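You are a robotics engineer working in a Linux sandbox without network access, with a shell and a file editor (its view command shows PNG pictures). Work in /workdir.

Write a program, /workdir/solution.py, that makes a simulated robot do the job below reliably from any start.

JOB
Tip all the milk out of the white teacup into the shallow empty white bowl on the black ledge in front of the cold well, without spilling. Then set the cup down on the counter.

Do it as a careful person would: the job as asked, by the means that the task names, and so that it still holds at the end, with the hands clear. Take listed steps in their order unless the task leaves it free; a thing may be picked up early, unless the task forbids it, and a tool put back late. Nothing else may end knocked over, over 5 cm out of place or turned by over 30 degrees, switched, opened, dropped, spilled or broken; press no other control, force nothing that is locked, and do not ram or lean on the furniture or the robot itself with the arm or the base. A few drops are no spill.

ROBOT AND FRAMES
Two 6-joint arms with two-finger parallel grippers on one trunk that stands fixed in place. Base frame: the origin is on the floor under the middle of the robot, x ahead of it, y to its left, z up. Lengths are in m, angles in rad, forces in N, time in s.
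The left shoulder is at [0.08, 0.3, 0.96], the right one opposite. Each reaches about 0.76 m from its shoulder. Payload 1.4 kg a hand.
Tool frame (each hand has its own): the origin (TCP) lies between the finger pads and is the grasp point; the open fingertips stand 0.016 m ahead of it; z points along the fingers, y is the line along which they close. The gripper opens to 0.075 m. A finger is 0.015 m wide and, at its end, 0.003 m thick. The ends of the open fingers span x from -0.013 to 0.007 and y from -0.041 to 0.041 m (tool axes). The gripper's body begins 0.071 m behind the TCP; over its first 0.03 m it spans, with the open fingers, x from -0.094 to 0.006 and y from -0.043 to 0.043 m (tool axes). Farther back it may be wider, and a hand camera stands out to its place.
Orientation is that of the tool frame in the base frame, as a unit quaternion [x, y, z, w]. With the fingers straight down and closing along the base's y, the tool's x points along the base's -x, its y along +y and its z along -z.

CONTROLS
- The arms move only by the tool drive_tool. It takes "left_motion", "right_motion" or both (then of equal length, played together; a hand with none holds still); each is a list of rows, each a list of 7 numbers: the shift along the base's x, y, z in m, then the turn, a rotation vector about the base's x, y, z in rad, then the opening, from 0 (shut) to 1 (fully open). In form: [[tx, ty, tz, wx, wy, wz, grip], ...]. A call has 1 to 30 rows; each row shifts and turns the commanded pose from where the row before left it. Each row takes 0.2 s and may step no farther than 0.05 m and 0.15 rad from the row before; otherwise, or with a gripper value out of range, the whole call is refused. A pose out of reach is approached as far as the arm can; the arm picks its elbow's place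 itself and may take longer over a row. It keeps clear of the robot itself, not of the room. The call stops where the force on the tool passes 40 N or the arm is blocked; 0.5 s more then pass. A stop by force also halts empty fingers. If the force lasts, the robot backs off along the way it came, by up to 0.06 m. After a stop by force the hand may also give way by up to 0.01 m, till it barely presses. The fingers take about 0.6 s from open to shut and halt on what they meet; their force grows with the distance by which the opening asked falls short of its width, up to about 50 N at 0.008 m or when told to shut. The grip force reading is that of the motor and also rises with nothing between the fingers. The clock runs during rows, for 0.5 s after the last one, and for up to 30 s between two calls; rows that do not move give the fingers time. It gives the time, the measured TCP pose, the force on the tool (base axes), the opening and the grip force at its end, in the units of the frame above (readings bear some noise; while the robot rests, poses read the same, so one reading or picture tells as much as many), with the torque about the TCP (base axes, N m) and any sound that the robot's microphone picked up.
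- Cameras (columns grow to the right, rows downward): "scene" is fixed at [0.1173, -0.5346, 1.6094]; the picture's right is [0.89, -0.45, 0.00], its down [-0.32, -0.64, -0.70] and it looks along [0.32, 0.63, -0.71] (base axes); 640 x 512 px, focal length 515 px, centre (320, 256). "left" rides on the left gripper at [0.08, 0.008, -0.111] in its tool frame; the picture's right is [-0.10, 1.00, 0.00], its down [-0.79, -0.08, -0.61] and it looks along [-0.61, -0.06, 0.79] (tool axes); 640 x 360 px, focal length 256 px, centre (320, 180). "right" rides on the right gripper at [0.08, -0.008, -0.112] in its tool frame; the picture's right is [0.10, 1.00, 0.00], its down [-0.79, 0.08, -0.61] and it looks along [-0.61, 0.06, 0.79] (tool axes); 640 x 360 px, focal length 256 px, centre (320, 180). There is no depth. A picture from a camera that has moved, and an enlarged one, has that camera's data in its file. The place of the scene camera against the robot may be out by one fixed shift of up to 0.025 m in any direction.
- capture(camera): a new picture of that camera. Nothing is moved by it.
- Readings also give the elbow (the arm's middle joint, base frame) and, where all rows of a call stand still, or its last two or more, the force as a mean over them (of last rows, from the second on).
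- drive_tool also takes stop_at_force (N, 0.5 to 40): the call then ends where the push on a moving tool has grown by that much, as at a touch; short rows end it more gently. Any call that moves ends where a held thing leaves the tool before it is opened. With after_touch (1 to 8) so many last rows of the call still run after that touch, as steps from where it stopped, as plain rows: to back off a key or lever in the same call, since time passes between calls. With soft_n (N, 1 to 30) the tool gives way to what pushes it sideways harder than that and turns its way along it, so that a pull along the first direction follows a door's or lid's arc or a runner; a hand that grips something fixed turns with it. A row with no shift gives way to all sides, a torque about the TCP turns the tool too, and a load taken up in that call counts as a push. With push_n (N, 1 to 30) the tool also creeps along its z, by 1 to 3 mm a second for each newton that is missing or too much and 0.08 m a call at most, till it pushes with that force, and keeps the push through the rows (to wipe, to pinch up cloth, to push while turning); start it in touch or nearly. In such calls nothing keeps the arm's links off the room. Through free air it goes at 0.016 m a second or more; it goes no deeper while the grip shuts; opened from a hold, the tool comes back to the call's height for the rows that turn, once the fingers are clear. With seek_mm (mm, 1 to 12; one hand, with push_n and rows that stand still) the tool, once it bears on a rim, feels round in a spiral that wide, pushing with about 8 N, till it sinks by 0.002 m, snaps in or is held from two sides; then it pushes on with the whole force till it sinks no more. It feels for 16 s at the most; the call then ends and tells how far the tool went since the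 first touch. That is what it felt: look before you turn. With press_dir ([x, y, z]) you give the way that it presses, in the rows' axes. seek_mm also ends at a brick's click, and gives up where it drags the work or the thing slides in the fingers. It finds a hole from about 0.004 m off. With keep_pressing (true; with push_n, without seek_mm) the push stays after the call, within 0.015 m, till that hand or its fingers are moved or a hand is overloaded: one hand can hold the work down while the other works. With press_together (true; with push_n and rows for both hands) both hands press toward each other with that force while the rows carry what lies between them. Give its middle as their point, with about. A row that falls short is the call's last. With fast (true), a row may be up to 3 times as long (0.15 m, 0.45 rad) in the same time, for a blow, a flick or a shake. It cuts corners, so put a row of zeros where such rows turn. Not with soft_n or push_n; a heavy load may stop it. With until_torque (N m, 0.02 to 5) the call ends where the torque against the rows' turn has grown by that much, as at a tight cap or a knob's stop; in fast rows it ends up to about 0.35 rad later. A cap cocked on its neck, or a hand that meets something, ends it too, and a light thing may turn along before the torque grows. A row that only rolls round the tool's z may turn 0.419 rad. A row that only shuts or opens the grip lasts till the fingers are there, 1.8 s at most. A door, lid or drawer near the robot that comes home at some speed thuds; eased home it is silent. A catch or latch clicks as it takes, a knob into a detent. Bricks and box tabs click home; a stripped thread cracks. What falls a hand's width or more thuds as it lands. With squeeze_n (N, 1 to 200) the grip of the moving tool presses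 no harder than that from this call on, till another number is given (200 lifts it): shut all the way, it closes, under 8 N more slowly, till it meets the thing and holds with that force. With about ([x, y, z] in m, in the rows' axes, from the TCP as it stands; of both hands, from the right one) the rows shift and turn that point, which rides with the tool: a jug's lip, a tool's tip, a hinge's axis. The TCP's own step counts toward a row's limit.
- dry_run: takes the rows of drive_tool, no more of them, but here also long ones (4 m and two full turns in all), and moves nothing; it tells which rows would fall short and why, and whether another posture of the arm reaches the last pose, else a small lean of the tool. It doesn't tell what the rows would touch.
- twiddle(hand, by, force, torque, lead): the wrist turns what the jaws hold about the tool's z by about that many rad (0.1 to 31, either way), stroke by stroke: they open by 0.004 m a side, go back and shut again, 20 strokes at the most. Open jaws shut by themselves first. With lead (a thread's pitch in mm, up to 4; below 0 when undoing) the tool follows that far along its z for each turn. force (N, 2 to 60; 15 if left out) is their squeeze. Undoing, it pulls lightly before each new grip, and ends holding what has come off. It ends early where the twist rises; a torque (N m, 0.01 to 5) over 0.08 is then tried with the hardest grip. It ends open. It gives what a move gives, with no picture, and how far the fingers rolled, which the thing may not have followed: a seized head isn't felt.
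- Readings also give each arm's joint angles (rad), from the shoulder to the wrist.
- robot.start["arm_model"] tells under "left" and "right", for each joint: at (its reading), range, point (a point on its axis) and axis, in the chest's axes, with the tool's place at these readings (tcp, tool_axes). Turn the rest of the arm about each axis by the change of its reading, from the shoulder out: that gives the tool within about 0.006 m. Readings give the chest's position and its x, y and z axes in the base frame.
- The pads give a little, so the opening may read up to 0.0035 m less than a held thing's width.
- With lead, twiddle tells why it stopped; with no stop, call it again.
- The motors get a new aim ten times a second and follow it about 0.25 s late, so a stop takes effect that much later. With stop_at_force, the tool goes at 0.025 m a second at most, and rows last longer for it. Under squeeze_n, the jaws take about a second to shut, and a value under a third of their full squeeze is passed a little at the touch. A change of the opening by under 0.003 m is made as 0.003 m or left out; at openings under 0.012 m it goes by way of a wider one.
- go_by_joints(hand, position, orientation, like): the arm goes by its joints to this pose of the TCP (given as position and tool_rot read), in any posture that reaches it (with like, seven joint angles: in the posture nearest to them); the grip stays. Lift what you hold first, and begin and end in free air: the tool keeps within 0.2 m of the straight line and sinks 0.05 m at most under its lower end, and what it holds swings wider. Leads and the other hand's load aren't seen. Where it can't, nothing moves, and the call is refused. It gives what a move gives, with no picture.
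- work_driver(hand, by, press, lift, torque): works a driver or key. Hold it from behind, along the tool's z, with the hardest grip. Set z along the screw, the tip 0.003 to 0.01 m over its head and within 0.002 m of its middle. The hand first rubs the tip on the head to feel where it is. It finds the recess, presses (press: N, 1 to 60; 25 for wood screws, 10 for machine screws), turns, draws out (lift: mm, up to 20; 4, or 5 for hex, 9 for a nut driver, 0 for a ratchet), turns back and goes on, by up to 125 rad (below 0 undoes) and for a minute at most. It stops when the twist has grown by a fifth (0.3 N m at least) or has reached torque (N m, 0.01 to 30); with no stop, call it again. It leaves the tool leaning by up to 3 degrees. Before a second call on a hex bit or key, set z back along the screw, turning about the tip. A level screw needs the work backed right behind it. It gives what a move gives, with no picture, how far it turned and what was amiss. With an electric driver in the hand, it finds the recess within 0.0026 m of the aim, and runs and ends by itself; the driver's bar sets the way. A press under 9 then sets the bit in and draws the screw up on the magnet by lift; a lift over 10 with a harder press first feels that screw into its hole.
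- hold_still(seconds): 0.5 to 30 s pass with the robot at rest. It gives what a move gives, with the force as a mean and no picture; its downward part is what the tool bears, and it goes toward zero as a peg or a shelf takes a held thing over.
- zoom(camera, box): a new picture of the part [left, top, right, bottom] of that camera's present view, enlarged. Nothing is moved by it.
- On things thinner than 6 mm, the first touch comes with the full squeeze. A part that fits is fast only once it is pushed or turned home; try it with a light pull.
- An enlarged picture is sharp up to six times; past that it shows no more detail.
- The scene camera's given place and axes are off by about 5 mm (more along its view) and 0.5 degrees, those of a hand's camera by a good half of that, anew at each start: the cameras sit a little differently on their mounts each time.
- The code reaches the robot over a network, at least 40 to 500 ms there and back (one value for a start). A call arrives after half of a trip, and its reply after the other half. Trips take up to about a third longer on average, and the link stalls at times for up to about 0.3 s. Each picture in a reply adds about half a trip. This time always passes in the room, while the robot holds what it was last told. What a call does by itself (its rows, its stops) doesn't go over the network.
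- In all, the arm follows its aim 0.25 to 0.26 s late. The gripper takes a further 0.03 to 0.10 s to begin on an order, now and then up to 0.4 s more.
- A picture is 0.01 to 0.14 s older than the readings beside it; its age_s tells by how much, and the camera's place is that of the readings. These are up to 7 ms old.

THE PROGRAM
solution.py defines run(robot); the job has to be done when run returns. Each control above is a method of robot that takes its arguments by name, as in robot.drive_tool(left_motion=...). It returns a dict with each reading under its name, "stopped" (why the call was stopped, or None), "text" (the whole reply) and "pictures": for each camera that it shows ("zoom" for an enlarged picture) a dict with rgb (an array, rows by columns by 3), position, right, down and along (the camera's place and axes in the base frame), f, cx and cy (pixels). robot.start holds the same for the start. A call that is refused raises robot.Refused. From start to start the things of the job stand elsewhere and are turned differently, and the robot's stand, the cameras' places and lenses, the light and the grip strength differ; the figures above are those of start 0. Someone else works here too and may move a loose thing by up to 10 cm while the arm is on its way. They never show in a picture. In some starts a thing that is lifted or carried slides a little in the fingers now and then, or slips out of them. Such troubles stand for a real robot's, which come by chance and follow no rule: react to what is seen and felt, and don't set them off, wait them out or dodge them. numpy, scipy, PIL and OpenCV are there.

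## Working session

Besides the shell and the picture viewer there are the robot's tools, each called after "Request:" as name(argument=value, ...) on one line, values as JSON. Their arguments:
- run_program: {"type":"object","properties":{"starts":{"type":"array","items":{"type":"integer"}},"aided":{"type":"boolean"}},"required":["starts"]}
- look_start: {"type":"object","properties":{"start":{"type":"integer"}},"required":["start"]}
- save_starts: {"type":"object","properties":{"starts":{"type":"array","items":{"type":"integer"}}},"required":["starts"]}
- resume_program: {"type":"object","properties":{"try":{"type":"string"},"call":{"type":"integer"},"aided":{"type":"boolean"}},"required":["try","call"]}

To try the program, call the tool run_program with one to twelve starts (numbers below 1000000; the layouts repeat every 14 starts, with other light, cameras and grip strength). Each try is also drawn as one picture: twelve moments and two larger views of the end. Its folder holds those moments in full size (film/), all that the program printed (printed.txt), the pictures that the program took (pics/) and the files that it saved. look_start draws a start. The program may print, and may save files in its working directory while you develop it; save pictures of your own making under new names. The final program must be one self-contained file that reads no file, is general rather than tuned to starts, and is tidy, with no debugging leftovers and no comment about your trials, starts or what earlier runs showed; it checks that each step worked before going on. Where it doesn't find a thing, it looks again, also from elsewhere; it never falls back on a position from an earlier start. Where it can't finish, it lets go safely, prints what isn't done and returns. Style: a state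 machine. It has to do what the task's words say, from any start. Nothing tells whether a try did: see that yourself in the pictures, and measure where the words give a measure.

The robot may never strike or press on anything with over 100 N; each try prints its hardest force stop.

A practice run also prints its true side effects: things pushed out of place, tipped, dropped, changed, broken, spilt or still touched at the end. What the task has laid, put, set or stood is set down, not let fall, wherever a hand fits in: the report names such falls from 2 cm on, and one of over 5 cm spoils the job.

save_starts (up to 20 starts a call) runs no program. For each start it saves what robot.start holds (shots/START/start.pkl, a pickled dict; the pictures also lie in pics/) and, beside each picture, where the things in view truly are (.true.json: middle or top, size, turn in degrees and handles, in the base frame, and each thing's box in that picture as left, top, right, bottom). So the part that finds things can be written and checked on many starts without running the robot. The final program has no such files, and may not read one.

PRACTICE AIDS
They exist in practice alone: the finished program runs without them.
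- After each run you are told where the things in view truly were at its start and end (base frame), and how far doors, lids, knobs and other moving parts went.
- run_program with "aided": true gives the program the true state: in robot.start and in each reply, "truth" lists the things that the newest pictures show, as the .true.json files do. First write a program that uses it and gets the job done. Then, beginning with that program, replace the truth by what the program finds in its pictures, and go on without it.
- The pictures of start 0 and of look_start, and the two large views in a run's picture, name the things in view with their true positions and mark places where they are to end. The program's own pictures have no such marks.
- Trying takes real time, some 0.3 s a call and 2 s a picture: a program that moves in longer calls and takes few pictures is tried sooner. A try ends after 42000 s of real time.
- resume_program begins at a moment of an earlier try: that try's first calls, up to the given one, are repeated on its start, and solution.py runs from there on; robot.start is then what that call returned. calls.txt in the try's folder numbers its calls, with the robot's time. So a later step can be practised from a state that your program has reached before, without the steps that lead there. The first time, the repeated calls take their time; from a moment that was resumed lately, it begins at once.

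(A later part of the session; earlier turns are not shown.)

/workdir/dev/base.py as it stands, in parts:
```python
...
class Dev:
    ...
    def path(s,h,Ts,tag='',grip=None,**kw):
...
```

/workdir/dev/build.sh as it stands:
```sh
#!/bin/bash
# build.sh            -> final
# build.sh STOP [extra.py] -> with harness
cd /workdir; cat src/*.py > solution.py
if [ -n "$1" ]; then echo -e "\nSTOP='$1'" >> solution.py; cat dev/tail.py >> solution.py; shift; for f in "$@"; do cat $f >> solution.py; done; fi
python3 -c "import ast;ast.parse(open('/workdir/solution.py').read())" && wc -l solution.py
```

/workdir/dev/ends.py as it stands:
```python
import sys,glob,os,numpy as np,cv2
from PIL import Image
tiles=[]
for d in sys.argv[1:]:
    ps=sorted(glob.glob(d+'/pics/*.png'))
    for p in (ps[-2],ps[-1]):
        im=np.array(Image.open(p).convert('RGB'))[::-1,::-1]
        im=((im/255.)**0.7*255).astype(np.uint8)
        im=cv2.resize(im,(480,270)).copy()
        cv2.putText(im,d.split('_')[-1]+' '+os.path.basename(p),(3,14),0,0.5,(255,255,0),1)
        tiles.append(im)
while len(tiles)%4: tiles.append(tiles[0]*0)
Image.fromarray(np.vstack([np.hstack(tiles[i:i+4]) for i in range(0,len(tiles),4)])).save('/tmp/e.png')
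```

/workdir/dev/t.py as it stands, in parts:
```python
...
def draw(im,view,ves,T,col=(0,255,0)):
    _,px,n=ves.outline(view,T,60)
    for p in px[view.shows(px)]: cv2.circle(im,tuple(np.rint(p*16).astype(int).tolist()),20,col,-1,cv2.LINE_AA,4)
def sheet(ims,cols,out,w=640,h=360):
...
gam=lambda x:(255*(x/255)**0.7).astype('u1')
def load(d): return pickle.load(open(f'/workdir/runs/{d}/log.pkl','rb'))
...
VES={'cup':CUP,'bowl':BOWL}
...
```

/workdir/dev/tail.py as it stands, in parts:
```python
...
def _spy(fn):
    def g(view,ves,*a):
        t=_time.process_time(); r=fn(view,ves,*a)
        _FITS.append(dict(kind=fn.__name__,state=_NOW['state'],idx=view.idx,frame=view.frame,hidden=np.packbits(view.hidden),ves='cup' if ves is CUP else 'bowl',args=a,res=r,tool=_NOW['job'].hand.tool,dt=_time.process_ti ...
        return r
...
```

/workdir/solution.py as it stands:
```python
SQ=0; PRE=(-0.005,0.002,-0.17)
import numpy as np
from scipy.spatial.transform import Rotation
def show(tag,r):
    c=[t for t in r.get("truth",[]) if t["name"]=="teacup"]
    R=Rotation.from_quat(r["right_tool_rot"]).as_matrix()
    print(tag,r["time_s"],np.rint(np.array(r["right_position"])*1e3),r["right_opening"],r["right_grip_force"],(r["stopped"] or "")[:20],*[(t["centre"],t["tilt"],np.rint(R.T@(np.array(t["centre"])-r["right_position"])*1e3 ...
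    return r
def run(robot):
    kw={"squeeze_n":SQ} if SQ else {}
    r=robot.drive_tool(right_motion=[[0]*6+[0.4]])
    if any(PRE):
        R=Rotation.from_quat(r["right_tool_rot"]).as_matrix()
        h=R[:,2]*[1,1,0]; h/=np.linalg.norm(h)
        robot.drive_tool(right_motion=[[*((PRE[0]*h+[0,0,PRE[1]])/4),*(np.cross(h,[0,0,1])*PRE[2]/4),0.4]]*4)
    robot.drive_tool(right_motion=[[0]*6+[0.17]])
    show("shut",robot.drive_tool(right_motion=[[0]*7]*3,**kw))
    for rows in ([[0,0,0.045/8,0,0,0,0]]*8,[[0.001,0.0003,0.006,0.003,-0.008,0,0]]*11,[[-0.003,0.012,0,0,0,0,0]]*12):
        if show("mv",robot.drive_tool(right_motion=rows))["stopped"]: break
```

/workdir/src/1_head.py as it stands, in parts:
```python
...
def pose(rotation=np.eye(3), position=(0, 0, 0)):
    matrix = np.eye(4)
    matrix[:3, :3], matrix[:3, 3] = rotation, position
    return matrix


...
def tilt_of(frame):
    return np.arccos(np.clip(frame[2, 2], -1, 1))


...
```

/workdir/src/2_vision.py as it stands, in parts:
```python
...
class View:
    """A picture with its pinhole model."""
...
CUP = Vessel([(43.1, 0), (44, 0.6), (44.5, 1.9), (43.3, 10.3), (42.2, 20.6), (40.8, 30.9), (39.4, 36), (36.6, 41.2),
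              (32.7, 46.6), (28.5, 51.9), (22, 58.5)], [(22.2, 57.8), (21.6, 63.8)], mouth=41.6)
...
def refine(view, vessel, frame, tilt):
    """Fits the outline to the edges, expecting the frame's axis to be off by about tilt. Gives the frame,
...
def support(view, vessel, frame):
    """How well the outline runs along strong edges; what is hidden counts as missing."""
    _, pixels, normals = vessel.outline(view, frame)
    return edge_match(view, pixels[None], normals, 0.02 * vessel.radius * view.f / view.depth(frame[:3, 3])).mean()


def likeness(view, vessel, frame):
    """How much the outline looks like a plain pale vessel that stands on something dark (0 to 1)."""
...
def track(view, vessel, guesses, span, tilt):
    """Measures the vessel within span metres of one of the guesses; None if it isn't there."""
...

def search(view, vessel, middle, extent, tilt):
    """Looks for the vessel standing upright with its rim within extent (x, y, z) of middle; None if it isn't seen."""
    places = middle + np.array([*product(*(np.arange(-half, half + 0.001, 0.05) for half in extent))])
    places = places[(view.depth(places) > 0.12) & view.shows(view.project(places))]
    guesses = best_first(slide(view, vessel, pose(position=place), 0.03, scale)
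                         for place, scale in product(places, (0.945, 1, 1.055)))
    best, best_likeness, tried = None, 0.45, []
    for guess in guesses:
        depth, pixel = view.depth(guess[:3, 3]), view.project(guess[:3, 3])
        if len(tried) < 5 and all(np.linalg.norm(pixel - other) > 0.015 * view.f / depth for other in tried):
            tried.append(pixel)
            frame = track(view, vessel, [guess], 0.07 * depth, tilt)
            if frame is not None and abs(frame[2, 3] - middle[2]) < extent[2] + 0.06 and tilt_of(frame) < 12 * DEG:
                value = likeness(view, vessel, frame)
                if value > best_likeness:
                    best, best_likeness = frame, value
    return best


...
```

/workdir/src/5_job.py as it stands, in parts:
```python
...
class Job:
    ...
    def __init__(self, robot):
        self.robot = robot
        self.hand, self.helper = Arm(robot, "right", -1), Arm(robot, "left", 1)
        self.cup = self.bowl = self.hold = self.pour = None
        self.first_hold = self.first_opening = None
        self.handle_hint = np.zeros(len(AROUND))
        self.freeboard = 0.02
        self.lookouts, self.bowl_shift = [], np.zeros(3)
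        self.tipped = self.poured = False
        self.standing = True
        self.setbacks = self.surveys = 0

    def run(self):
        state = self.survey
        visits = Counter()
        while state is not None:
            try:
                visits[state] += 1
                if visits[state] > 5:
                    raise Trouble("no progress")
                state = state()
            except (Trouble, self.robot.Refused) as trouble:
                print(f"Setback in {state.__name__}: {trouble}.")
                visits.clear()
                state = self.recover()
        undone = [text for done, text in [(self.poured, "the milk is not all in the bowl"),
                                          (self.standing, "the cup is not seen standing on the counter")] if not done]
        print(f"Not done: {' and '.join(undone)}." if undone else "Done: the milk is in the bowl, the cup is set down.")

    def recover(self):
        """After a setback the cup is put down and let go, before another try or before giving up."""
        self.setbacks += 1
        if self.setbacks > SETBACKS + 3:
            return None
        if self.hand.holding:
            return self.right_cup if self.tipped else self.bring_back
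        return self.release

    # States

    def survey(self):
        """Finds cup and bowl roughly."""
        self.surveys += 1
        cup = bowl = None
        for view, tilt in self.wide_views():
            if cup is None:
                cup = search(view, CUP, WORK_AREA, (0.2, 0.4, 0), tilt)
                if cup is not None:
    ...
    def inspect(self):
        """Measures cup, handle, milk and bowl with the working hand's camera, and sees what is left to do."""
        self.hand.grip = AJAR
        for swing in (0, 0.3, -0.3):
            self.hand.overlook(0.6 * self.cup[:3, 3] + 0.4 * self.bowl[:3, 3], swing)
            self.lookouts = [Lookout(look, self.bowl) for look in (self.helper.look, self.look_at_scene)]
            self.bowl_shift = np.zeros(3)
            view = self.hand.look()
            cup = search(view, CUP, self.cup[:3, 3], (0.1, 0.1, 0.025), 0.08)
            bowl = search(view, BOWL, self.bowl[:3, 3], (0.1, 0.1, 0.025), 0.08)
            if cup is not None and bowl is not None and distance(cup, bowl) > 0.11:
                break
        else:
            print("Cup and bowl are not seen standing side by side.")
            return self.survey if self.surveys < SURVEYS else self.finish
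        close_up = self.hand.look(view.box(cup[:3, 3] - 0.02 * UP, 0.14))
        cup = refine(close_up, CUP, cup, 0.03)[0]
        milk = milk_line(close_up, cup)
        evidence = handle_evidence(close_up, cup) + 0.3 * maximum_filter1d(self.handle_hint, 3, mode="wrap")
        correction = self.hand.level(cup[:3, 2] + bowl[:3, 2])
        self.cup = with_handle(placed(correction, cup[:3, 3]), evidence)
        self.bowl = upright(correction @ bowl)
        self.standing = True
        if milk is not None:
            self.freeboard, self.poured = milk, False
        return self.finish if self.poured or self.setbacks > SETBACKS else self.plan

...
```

```bash
cd /workdir; python3 - <<'E'
import sys; sys.path.append('dev'); from sub import sub
sub('src/5_job.py',
('self.tipped = self.poured = False','self.tipped = self.poured = self.dropped = False'),
('''        undone = [text for done, text in [(self.poured, "the milk is not all in the bowl"),
                                          (self.standing, "the cup is not seen standing on the counter")] if not done]
        print(f"Not done: {' and '.join(undone)}." if undone else "Done: the milk is in the bowl, the cup is set down.")
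''','''        self.report()
'''),
('''        self.setbacks += 1
        if self.setbacks''','''        self.setbacks += 1
        if self.hand.grip == 0 and not self.hand.holding and not self.standing:
            self.dropped = True
        if self.setbacks'''),
('''        return self.release

    # States
''','''        return self.release

    def report(self):
        checks = [(not self.dropped, "the cup fell from the fingers, which may have spilt milk"),
                  (self.poured, "the milk is not all in the bowl"),
                  (self.standing, "the cup is not seen standing on the counter")]
        faults = [text for passed, text in checks if not passed]
        print(f"Not done: {'; '.join(faults)}." if faults else "Done: the milk is in the bowl, the cup is set down.")

    # States
'''))
E
dev/build.sh; awk 'length>120' solution.py; python3 -c "import solution; print('ok')"; python3 dev/ends.py runs/019*
```

```text
1037 solution.py
ok
```

View /tmp/e.png

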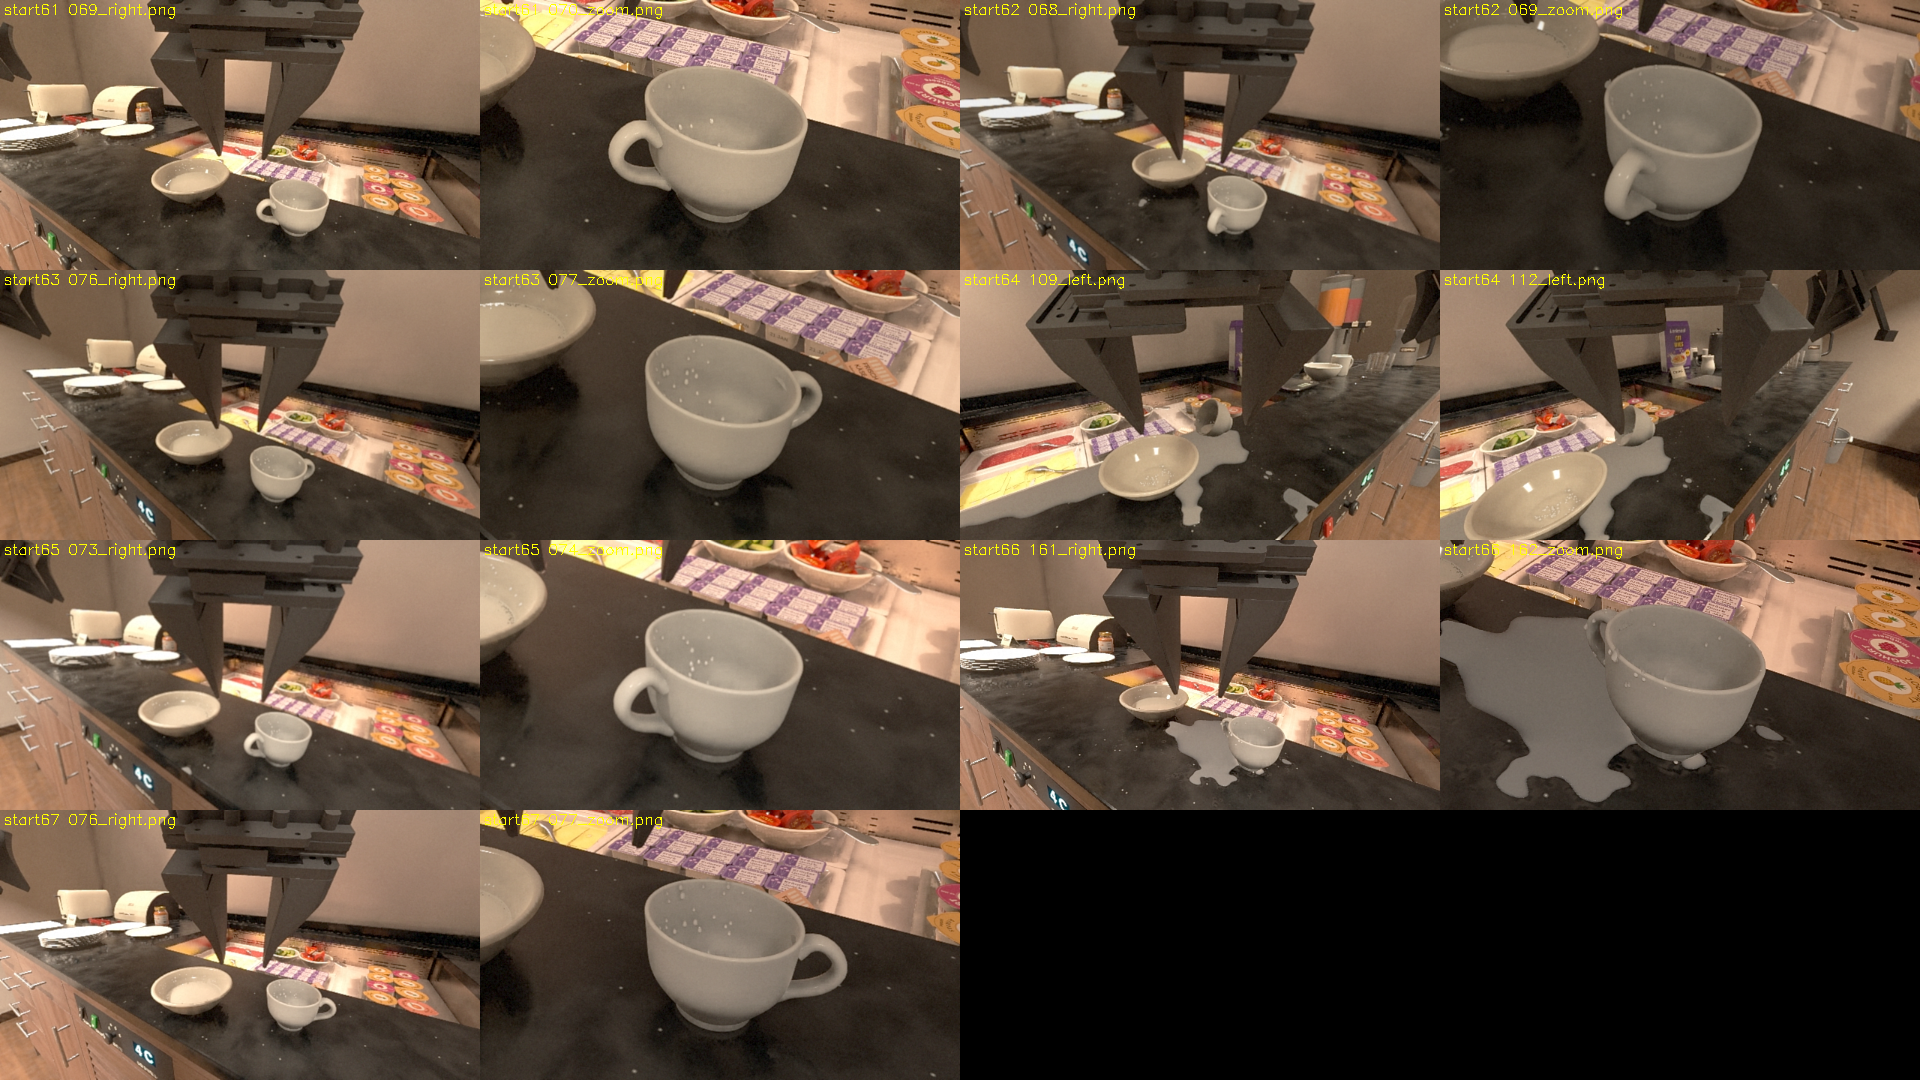

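Request:
run_program(starts=[68,69,70,71,72,73,74])

```text
start 68: the program ran to its end; ended at 95 s after 61 calls; force stops 0; side effects: none; picture: runs/027_start68/film.png
truly, at the start (base frame, m): teacup middle [0.522, -0.191, 0.941], turned 85.0 degrees; spare bowl middle [0.515, 0.027, 0.935], turned 142.0 degrees; fridge thermostat middle [0.373, -0.319, 0.8], turned to -25.0 degrees (shut -75.0, open 75.0); fridge switch middle [0.39, -0.235, 0.802], turned to 10.0 degrees (shut -10.0, open 10.0); cooling switch middle [0.448, 0.282, 0.802], turned to 10.0 degrees (shut -10.0, open 10.0); canopy light switch middle [0.457, 0.356, 0.802], turned to 10.0 degrees (shut -10.0, open 10.0); foil lid middle [0.723, -0.213, 0.837], its own corners [[0.695, -0.214, 0.839], [0.729, -0.242, 0.846], [0.752, -0.212, 0.835], [0.717, -0.186, 0.829]], 100% lying open; cream cheese portion middle [0.727, -0.187, 0.8], turned -138.0 degrees; foil lid middle [0.733, -0.188, 0.806], its own corners [[0.74, -0.16, 0.802], [0.711, -0.184, 0.828], [0.726, -0.215, 0.809], [0.753, -0.191, 0.785]], 90% lying open
truly, at the end (base frame, m): teacup middle [0.523, -0.19, 0.941], turned 85.0 degrees; spare bowl middle [0.515, 0.027, 0.935], turned 142.0 degrees; fridge thermostat middle [0.373, -0.319, 0.8], turned to -25.0 degrees (shut -75.0, open 75.0); foil lid middle [0.723, -0.213, 0.837], its own corners [[0.695, -0.214, 0.839], [0.729, -0.242, 0.846], [0.752, -0.212, 0.835], [0.717, -0.186, 0.829]], 100% lying open; foil lid middle [0.753, -0.214, 0.838], its own corners [[0.741, -0.228, 0.86], [0.768, -0.192, 0.854], [0.766, -0.2, 0.816], [0.738, -0.234, 0.823]], 21% lying open
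truly, parts that move: fridge thermostat turns from -75 (shut) to 75 (open) degrees: -25 at the start, -25 to -25 on the way, -25 at the end; fridge switch turns from -10 (shut) to 10 (open) degrees: 10 at the start, 10 to 10 on the way, 10 at the end; cooling switch turns from -10 (shut) to 10 (open) degrees: 10 at the start, 10 to 10 on the way, 10 at the end; canopy light switch turns from -10 (shut) to 10 (open) degrees: 10 at the start, 10 to 10 on the way, 10 at the end; cold well thermostat turns from -75 (shut) to 75 (open) degrees: -25 at the start, -25 to -25 on the way, -25 at the end
Done: the milk is in the bowl, the cup is set down.

start 69: the program ran to its end; ended at 109 s after 61 calls; force stops 0; side effects: none; picture: runs/027_start69/film.png
truly, at the start (base frame, m): teacup middle [0.611, -0.084, 0.925], turned 2.0 degrees; spare bowl middle [0.596, 0.11, 0.919], turned -168.0 degrees; fridge thermostat middle [0.444, -0.226, 0.784], turned to -25.0 degrees (shut -75.0, open 75.0); cold well thermostat middle [0.425, 0.293, 0.784], turned to -25.0 degrees (shut -75.0, open 75.0); cooling switch middle [0.43, 0.379, 0.787], turned to 10.0 degrees (shut -10.0, open 10.0); fridge switch middle [0.448, -0.141, 0.787], turned to 10.0 degrees (shut -10.0, open 10.0); canopy light switch middle [0.427, 0.453, 0.787], turned to 10.0 degrees (shut -10.0, open 10.0)
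truly, at the end (base frame, m): teacup middle [0.611, -0.087, 0.925], turned -8.0 degrees; spare bowl middle [0.596, 0.11, 0.919], turned -168.0 degrees; cold well thermostat middle [0.425, 0.293, 0.784], turned to -25.0 degrees (shut -75.0, open 75.0); cooling switch middle [0.43, 0.379, 0.787], turned to 10.0 degrees (shut -10.0, open 10.0); fridge thermostat middle [0.444, -0.226, 0.784], turned to -25.0 degrees (shut -75.0, open 75.0); fridge switch middle [0.448, -0.141, 0.787], turned to 10.0 degrees (shut -10.0, open 10.0)
truly, parts that move: fridge thermostat turns from -75 (shut) to 75 (open) degrees: -25 at the start, -25 to -25 on the way, -25 at the end; cold well thermostat turns from -75 (shut) to 75 (open) degrees: -25 at the start, -25 to -25 on the way, -25 at the end; cooling switch turns from -10 (shut) to 10 (open) degrees: 10 at the start, 10 to 10 on the way, 10 at the end; fridge switch turns from -10 (shut) to 10 (open) degrees: 10 at the start, 10 to 10 on the way, 10 at the end; canopy light switch turns from -10 (shut) to 10 (open) degrees: 10 at the start, 10 to 10 on the way, 10 at the end
Done: the milk is in the bowl, the cup is set down.

start 70: the program ran to its end; ended at 97 s after 61 calls; force stops 0; side effects: none; picture: runs/027_start70/film.png
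truly, at the start (base frame, m): teacup middle [0.522, -0.066, 0.939], turned 11.0 degrees; spare bowl middle [0.482, 0.103, 0.933], turned 119.0 degrees; cold well thermostat middle [0.355, 0.309, 0.798], turned to -25.0 degrees (shut -75.0, open 75.0); cooling switch middle [0.36, 0.394, 0.801], turned to 10.0 degrees (shut -10.0, open 10.0); fridge thermostat middle [0.37, -0.211, 0.798], turned to -25.0 degrees (shut -75.0, open 75.0); canopy light switch middle [0.358, 0.469, 0.801], turned to 10.0 degrees (shut -10.0, open 10.0); fridge switch middle [0.375, -0.126, 0.801], turned to 10.0 degrees (shut -10.0, open 10.0); butter portion middle [0.726, 0.173, 0.822], turned 111.0 degrees
truly, at the end (base frame, m): teacup middle [0.521, -0.065, 0.939], turned 10.0 degrees; spare bowl middle [0.482, 0.103, 0.933], turned 119.0 degrees; cold well thermostat middle [0.355, 0.309, 0.798], turned to -25.0 degrees (shut -75.0, open 75.0); cooling switch middle [0.36, 0.394, 0.801], turned to 10.0 degrees (shut -10.0, open 10.0); canopy light switch middle [0.358, 0.469, 0.801], turned to 10.0 degrees (shut -10.0, open 10.0)
truly, parts that move: cold well thermostat turns from -75 (shut) to 75 (open) degrees: -25 at the start, -25 to -25 on the way, -25 at the end; cooling switch turns from -10 (shut) to 10 (open) degrees: 10 at the start, 10 to 10 on the way, 10 at the end; fridge thermostat turns from -75 (shut) to 75 (open) degrees: -25 at the start, -25 to -25 on the way, -25 at the end; canopy light switch turns from -10 (shut) to 10 (open) degrees: 10 at the start, 10 to 10 on the way, 10 at the end; fridge switch turns from -10 (shut) to 10 (open) degrees: 10 at the start, 10 to 10 on the way, 10 at the end
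Done: the milk is in the bowl, the cup is set down.

start 71: the program ran to its end; ended at 91 s after 67 calls; force stops 0; side effects: none; picture: runs/027_start71/film.png
truly, at the start (base frame, m): teacup middle [0.581, -0.033, 0.922], turned -15.0 degrees; spare bowl middle [0.533, 0.131, 0.916], turned 19.0 degrees; cold well thermostat middle [0.426, 0.304, 0.781], turned to -25.0 degrees (shut -75.0, open 75.0); cooling switch middle [0.427, 0.389, 0.783], turned to 10.0 degrees (shut -10.0, open 10.0); fridge thermostat middle [0.461, -0.215, 0.781], turned to -25.0 degrees (shut -75.0, open 75.0); canopy light switch middle [0.422, 0.464, 0.783], turned to 10.0 degrees (shut -10.0, open 10.0); fridge switch middle [0.463, -0.13, 0.783], turned to 10.0 degrees (shut -10.0, open 10.0); butter portion middle [0.802, 0.183, 0.804], turned 113.0 degrees; butter portion middle [0.803, 0.145, 0.811], turned -42.0 degrees; ham slice middle [0.819, 0.348, 0.763], its own corners [[0.781, 0.319, 0.757], [0.809, 0.296, 0.757], [0.872, 0.341, 0.758], [0.858, 0.374, 0.76]], 71% lying open; ham platter middle [0.812, 0.403, 0.763], turned -86.0 degrees; ham slice middle [0.821, 0.374, 0.762], its own corners [[0.78, 0.35, 0.757], [0.813, 0.32, 0.757], [0.87, 0.35, 0.757], [0.863, 0.394, 0.76]], 73% lying open; ham slice middle [0.826, 0.325, 0.762], its own corners [[0.785, 0.299, 0.757], [0.818, 0.268, 0.759], [0.881, 0.308, 0.76], [0.868, 0.351, 0.76]], 76% lying open
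truly, at the end (base frame, m): teacup middle [0.58, -0.034, 0.922], turned -15.0 degrees; spare bowl middle [0.533, 0.131, 0.916], turned 19.0 degrees; cold well thermostat middle [0.426, 0.304, 0.781], turned to -25.0 degrees (shut -75.0, open 75.0); fridge thermostat middle [0.461, -0.215, 0.781], turned to -25.0 degrees (shut -75.0, open 75.0); cooling switch middle [0.427, 0.389, 0.783], turned to 10.0 degrees (shut -10.0, open 10.0); fridge switch middle [0.463, -0.13, 0.783], turned to 10.0 degrees (shut -10.0, open 10.0); canopy light switch middle [0.422, 0.464, 0.783], turned to 10.0 degrees (shut -10.0, open 10.0)
truly, parts that move: cold well thermostat turns from -75 (shut) to 75 (open) degrees: -25 at the start, -25 to -25 on the way, -25 at the end; cooling switch turns from -10 (shut) to 10 (open) degrees: 10 at the start, 10 to 10 on the way, 10 at the end; fridge thermostat turns from -75 (shut) to 75 (open) degrees: -25 at the start, -25 to -25 on the way, -25 at the end; canopy light switch turns from -10 (shut) to 10 (open) degrees: 10 at the start, 10 to 10 on the way, 10 at the end; fridge switch turns from -10 (shut) to 10 (open) degrees: 10 at the start, 10 to 10 on the way, 10 at the end
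Done: the milk is in the bowl, the cup is set down.

start 72: the program ran to its end; ended at 138 s after 96 calls; force stops 0; side effects: spilled 13 ml or g; something was spilt; picture: runs/027_start72/film.png
truly, at the start (base frame, m): teacup middle [0.573, -0.124, 0.94], turned 164.0 degrees; spare bowl middle [0.548, 0.049, 0.934], turned -127.0 degrees; fridge thermostat middle [0.395, -0.297, 0.799], turned to -25.0 degrees (shut -75.0, open 75.0); cooling switch middle [0.41, 0.308, 0.802], turned to 10.0 degrees (shut -10.0, open 10.0); cold well thermostat middle [0.401, 0.223, 0.799], turned to -25.0 degrees (shut -75.0, open 75.0)
truly, at the end (base frame, m): teacup middle [0.587, -0.161, 0.94], turned 154.0 degrees; spare bowl middle [0.548, 0.049, 0.934], turned -127.0 degrees; fridge thermostat middle [0.395, -0.297, 0.799], turned to -25.0 degrees (shut -75.0, open 75.0); fridge switch middle [0.403, -0.212, 0.802], turned to 10.0 degrees (shut -10.0, open 10.0)
truly, parts that move: fridge thermostat turns from -75 (shut) to 75 (open) degrees: -25 at the start, -25 to -25 on the way, -25 at the end; cooling switch turns from -10 (shut) to 10 (open) degrees: 10 at the start, 10 to 10 on the way, 10 at the end; cold well thermostat turns from -75 (shut) to 75 (open) degrees: -25 at the start, -25 to -25 on the way, -25 at the end; fridge switch turns from -10 (shut) to 10 (open) degrees: 10 at the start, 10 to 10 on the way, 10 at the end; canopy light switch turns from -10 (shut) to 10 (open) degrees: 10 at the start, 10 to 10 on the way, 10 at the end
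Setback in lift: the right arm was stopped (stopped in row 10 (right hand): the held thing left the tool; the commanded pose is now the measured one).
Cup and bowl are not seen standing side by side.
Cup and bowl are not seen standing side by side.
Cup and bowl are not seen standing side by side.
Not done: the cup fell from the fingers, which may have spilt milk; the milk is not all in the bowl; the cup is not seen standing on the counter.

start 73: the program ran to its end; ended at 116 s after 73 calls; force stops 0; side effects: teacup tipped; spilled 81 ml or g; something was spilt; picture: runs/027_start73/film.png
truly, at the start (base frame, m): teacup middle [0.597, -0.128, 0.927], turned 168.0 degrees; spare bowl middle [0.577, 0.079, 0.921], turned -165.0 degrees; cold well thermostat middle [0.463, 0.251, 0.786], turned to -25.0 degrees (shut -75.0, open 75.0); cooling switch middle [0.48, 0.335, 0.788], turned to 10.0 degrees (shut -10.0, open 10.0); fridge thermostat middle [0.407, -0.266, 0.786], turned to -25.0 degrees (shut -75.0, open 75.0); canopy light switch middle [0.488, 0.409, 0.788], turned to 10.0 degrees (shut -10.0, open 10.0); serving fork middle [0.809, 0.18, 0.779], turned -113.0 degrees
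truly, at the end (base frame, m): teacup middle [0.607, -0.144, 0.925], turned 151.0 degrees; spare bowl middle [0.577, 0.079, 0.921], turned -165.0 degrees; cooling switch middle [0.48, 0.335, 0.788], turned to 10.0 degrees (shut -10.0, open 10.0); cold well thermostat middle [0.463, 0.251, 0.786], turned to -25.0 degrees (shut -75.0, open 75.0); fridge thermostat middle [0.407, -0.266, 0.786], turned to -25.0 degrees (shut -75.0, open 75.0); canopy light switch middle [0.488, 0.409, 0.788], turned to 10.0 degrees (shut -10.0, open 10.0); fridge switch middle [0.424, -0.182, 0.788], turned to 10.0 degrees (shut -10.0, open 10.0)
truly, parts that move: cold well thermostat turns from -75 (shut) to 75 (open) degrees: -25 at the start, -25 to -25 on the way, -25 at the end; cooling switch turns from -10 (shut) to 10 (open) degrees: 10 at the start, 10 to 10 on the way, 10 at the end; fridge thermostat turns from -75 (shut) to 75 (open) degrees: -25 at the start, -25 to -25 on the way, -25 at the end; canopy light switch turns from -10 (shut) to 10 (open) degrees: 10 at the start, 10 to 10 on the way, 10 at the end; fridge switch turns from -10 (shut) to 10 (open) degrees: 10 at the start, 10 to 10 on the way, 10 at the end
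Setback in lift: the right arm was stopped (stopped in row 8 (right hand): the held thing left the tool; the commanded pose is now the measured one).
Cup and bowl are not seen standing side by side.
No upright cup is to be seen from anywhere.
Not done: the cup fell from the fingers, which may have spilt milk; the milk is not all in the bowl; the cup is not seen standing on the counter.

start 74: the program ran to its end; ended at 95 s after 61 calls; force stops 0; side effects: none; picture: runs/027_start74/film.png
truly, at the start (base frame, m): teacup middle [0.511, -0.155, 0.934], turned 179.0 degrees; spare bowl middle [0.496, -0.004, 0.928], turned -110.0 degrees; fridge thermostat middle [0.387, -0.307, 0.793], turned to -25.0 degrees (shut -75.0, open 75.0); cooling switch middle [0.405, 0.297, 0.796], turned to 10.0 degrees (shut -10.0, open 10.0); fridge switch middle [0.395, -0.223, 0.796], turned to 10.0 degrees (shut -10.0, open 10.0); canopy light switch middle [0.406, 0.372, 0.796], turned to 10.0 degrees (shut -10.0, open 10.0); foil lid middle [0.725, -0.169, 0.83], its own corners [[0.697, -0.173, 0.832], [0.734, -0.198, 0.839], [0.754, -0.166, 0.829], [0.717, -0.143, 0.822]], 100% lying open
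truly, at the end (base frame, m): teacup middle [0.511, -0.157, 0.934], turned 177.0 degrees; spare bowl middle [0.496, -0.004, 0.928], turned -110.0 degrees; cooling switch middle [0.405, 0.297, 0.796], turned to 10.0 degrees (shut -10.0, open 10.0); canopy light switch middle [0.406, 0.372, 0.796], turned to 10.0 degrees (shut -10.0, open 10.0); fridge thermostat middle [0.387, -0.307, 0.793], turned to -25.0 degrees (shut -75.0, open 75.0); cold well thermostat middle [0.396, 0.212, 0.793], turned to -25.0 degrees (shut -75.0, open 75.0); fridge switch middle [0.395, -0.223, 0.796], turned to 10.0 degrees (shut -10.0, open 10.0); foil lid middle [0.725, -0.169, 0.83], its own corners [[0.697, -0.173, 0.832], [0.734, -0.198, 0.839], [0.754, -0.166, 0.829], [0.717, -0.143, 0.822]], 100% lying open
truly, parts that move: fridge thermostat turns from -75 (shut) to 75 (open) degrees: -25 at the start, -25 to -25 on the way, -25 at the end; cooling switch turns from -10 (shut) to 10 (open) degrees: 10 at the start, 10 to 10 on the way, 10 at the end; fridge switch turns from -10 (shut) to 10 (open) degrees: 10 at the start, 10 to 10 on the way, 10 at the end; canopy light switch turns from -10 (shut) to 10 (open) degrees: 10 at the start, 10 to 10 on the way, 10 at the end; cold well thermostat turns from -75 (shut) to 75 (open) degrees: -25 at the start, -25 to -25 on the way, -25 at the end
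Done: the milk is in the bowl, the cup is set down.
```

```bash
cd /workdir/dev; cat > refind.py <<'E'
from t import *
from PIL import Image
d='/workdir/runs/027_start72'
ims=[]
for p in sorted(glob.glob(d+'/pics/*right.png'))[-3:]:
    j=json.load(open(p[:-3]+'json')); j['rgb']=np.array(Image.open(p).convert('RGB'))
    V=View(j); im=gam(V.rgb)
    for name,c in (('cup',[0.599,-0.167,0.971]),('bowl',[0.548,0.049,0.959])):
        ves=VES[name]; T=track(V,ves,[pose(position=c)],0.04,0.08); R=search(V,ves,np.array(c),(0.1,0.1,0.025),0.08)
        print(os.path.basename(p),name,R is not None,None if T is None else (T[:3,3]*1e3,'tilt %.0f like %.2f supp %.2f'%(tilt_of(T)/DEG,likeness(V,ves,T),support(V,ves,T)),refine(V,ves,T,0.01)[1:]))
        if T is not None: draw(im,V,ves,T)
    ims.append(im[::-1,::-1])
sheet(ims,3,'/tmp/s.png',560,315)
E
python3 refind.py
```

```text
097_right.png cup False (array([ 601.9, -163.3,  964.1]), 'tilt 3 like 0.35 supp 0.53', (0.8166666666666667, 1.0))
097_right.png bowl True (array([542.5,  49.7, 948.3]), 'tilt 2 like 0.90 supp 0.90', (0.9814814814814815, 1.0))
103_right.png cup False (array([ 599.3, -165.2,  966.3]), 'tilt 3 like 0.39 supp 0.46', (0.7727272727272727, 1.0))
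103_right.png bowl True (array([543. ,  47.8, 950.5]), 'tilt 2 like 0.82 supp 0.82', (0.8787878787878788, 1.0))
109_right.png cup False (array([ 603.8, -165.6,  964.8]), 'tilt 4 like 0.35 supp 0.48', (0.7403314917127072, 1.0))
109_right.png bowl True (array([543.4,  47.7, 948.7]), 'tilt 2 like 0.88 supp 0.88', (0.9873417721518988, 1.0))
```

View /tmp/s.png

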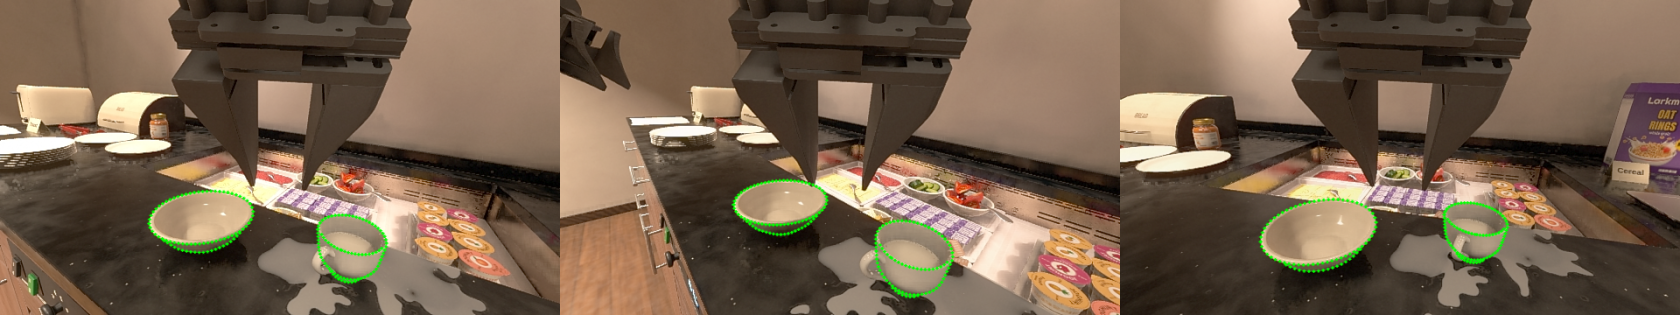

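```bash
cd /workdir; python3 - <<'E'
import sys; sys.path.append('dev'); from sub import sub
sub('src/2_vision.py',
('def search(view, vessel, middle, extent, tilt):','def search(view, vessel, middle, extent, tilt, in_puddle=False):'),
('None, 0.45, []','None, 0.3 if in_puddle else 0.45, []'))
sub('src/5_job.py',
('cup = search(view, CUP, self.cup[:3, 3], (0.1, 0.1, 0.025), 0.08)','cup = search(view, CUP, self.cup[:3, 3], (0.1, 0.1, 0.025), 0.08, in_puddle=self.dropped)'))
E
cd dev; cat > refind.py <<'E'
from t import *
import t
from PIL import Image
vals=[]; _l=t.likeness
def spy(*a):
    v=_l(*a); vals.append(round(float(v),2)); return v
t.likeness=spy
for d,c,lo in (('027_start72',[0.585,-0.128,0.971],40),('027_start73',[0.61,-0.13,0.958],40),('019_start64',[0.575,-0.083,0.96],75),('014_start52',[0.593,-0.079,0.963],62),('019_start66',[0.593,-0.079,0.954],40)):
    out=[]
    for p in sorted(glob.glob('/workdir/runs/'+d+'/pics/*right.png')):
        j=json.load(open(p[:-3]+'json')); j['rgb']=np.array(Image.open(p).convert('RGB'))
        if int(os.path.basename(p)[:3])<lo or j['position'][2]<1.08: continue
        vals.clear(); R=search(View(j),CUP,np.array(c),(0.1,0.1,0.025),0.08,True)
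        out.append((R is not None,max(vals,default=0)))
    print(d,out)
E
python3 refind.py
```

```text
027_start72 [(True, 0.35), (True, 0.37), (True, 0.41), (True, 0.33), (True, 0.39), (True, 0.36), (True, 0.36), (True, 0.38), (True, 0.36)]
027_start73 [(False, 0.08), (False, 0.0), (False, 0.0), (False, 0.05), (False, 0.0), (False, 0.0)]
019_start64 [(False, 0.0), (False, 0.0), (False, 0.0), (False, 0.0), (False, 0.0), (False, 0.0)]
014_start52 [(False, 0.0), (False, 0.0), (False, 0.08), (False, 0.07), (False, 0.01), (False, 0.0)]
019_start66 [(True, 0.65), (True, 0.72), (True, 0.55), (True, 0.61)]
```

```bash
cd /workdir; sed -i 's/0.3 if in_puddle/0.25 if in_puddle/' src/2_vision.py; sed -i 's/def g(view,ves,\*a):/def g(view,ves,*a,**k):/; s/r=fn(view,ves,\*a)/r=fn(view,ves,*a,**k)/' dev/tail.py; dev/build.sh; awk 'length>120' solution.py; python3 -c "import solution; print('ok')"; grep -n in_puddle solution.py
```

```text
1037 solution.py
ok
321:def search(view, vessel, middle, extent, tilt, in_puddle=False):
327:    best, best_likeness, tried = None, 0.25 if in_puddle else 0.45, []
787:            cup = search(view, CUP, self.cup[:3, 3], (0.1, 0.1, 0.025), 0.08, in_puddle=self.dropped)
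```

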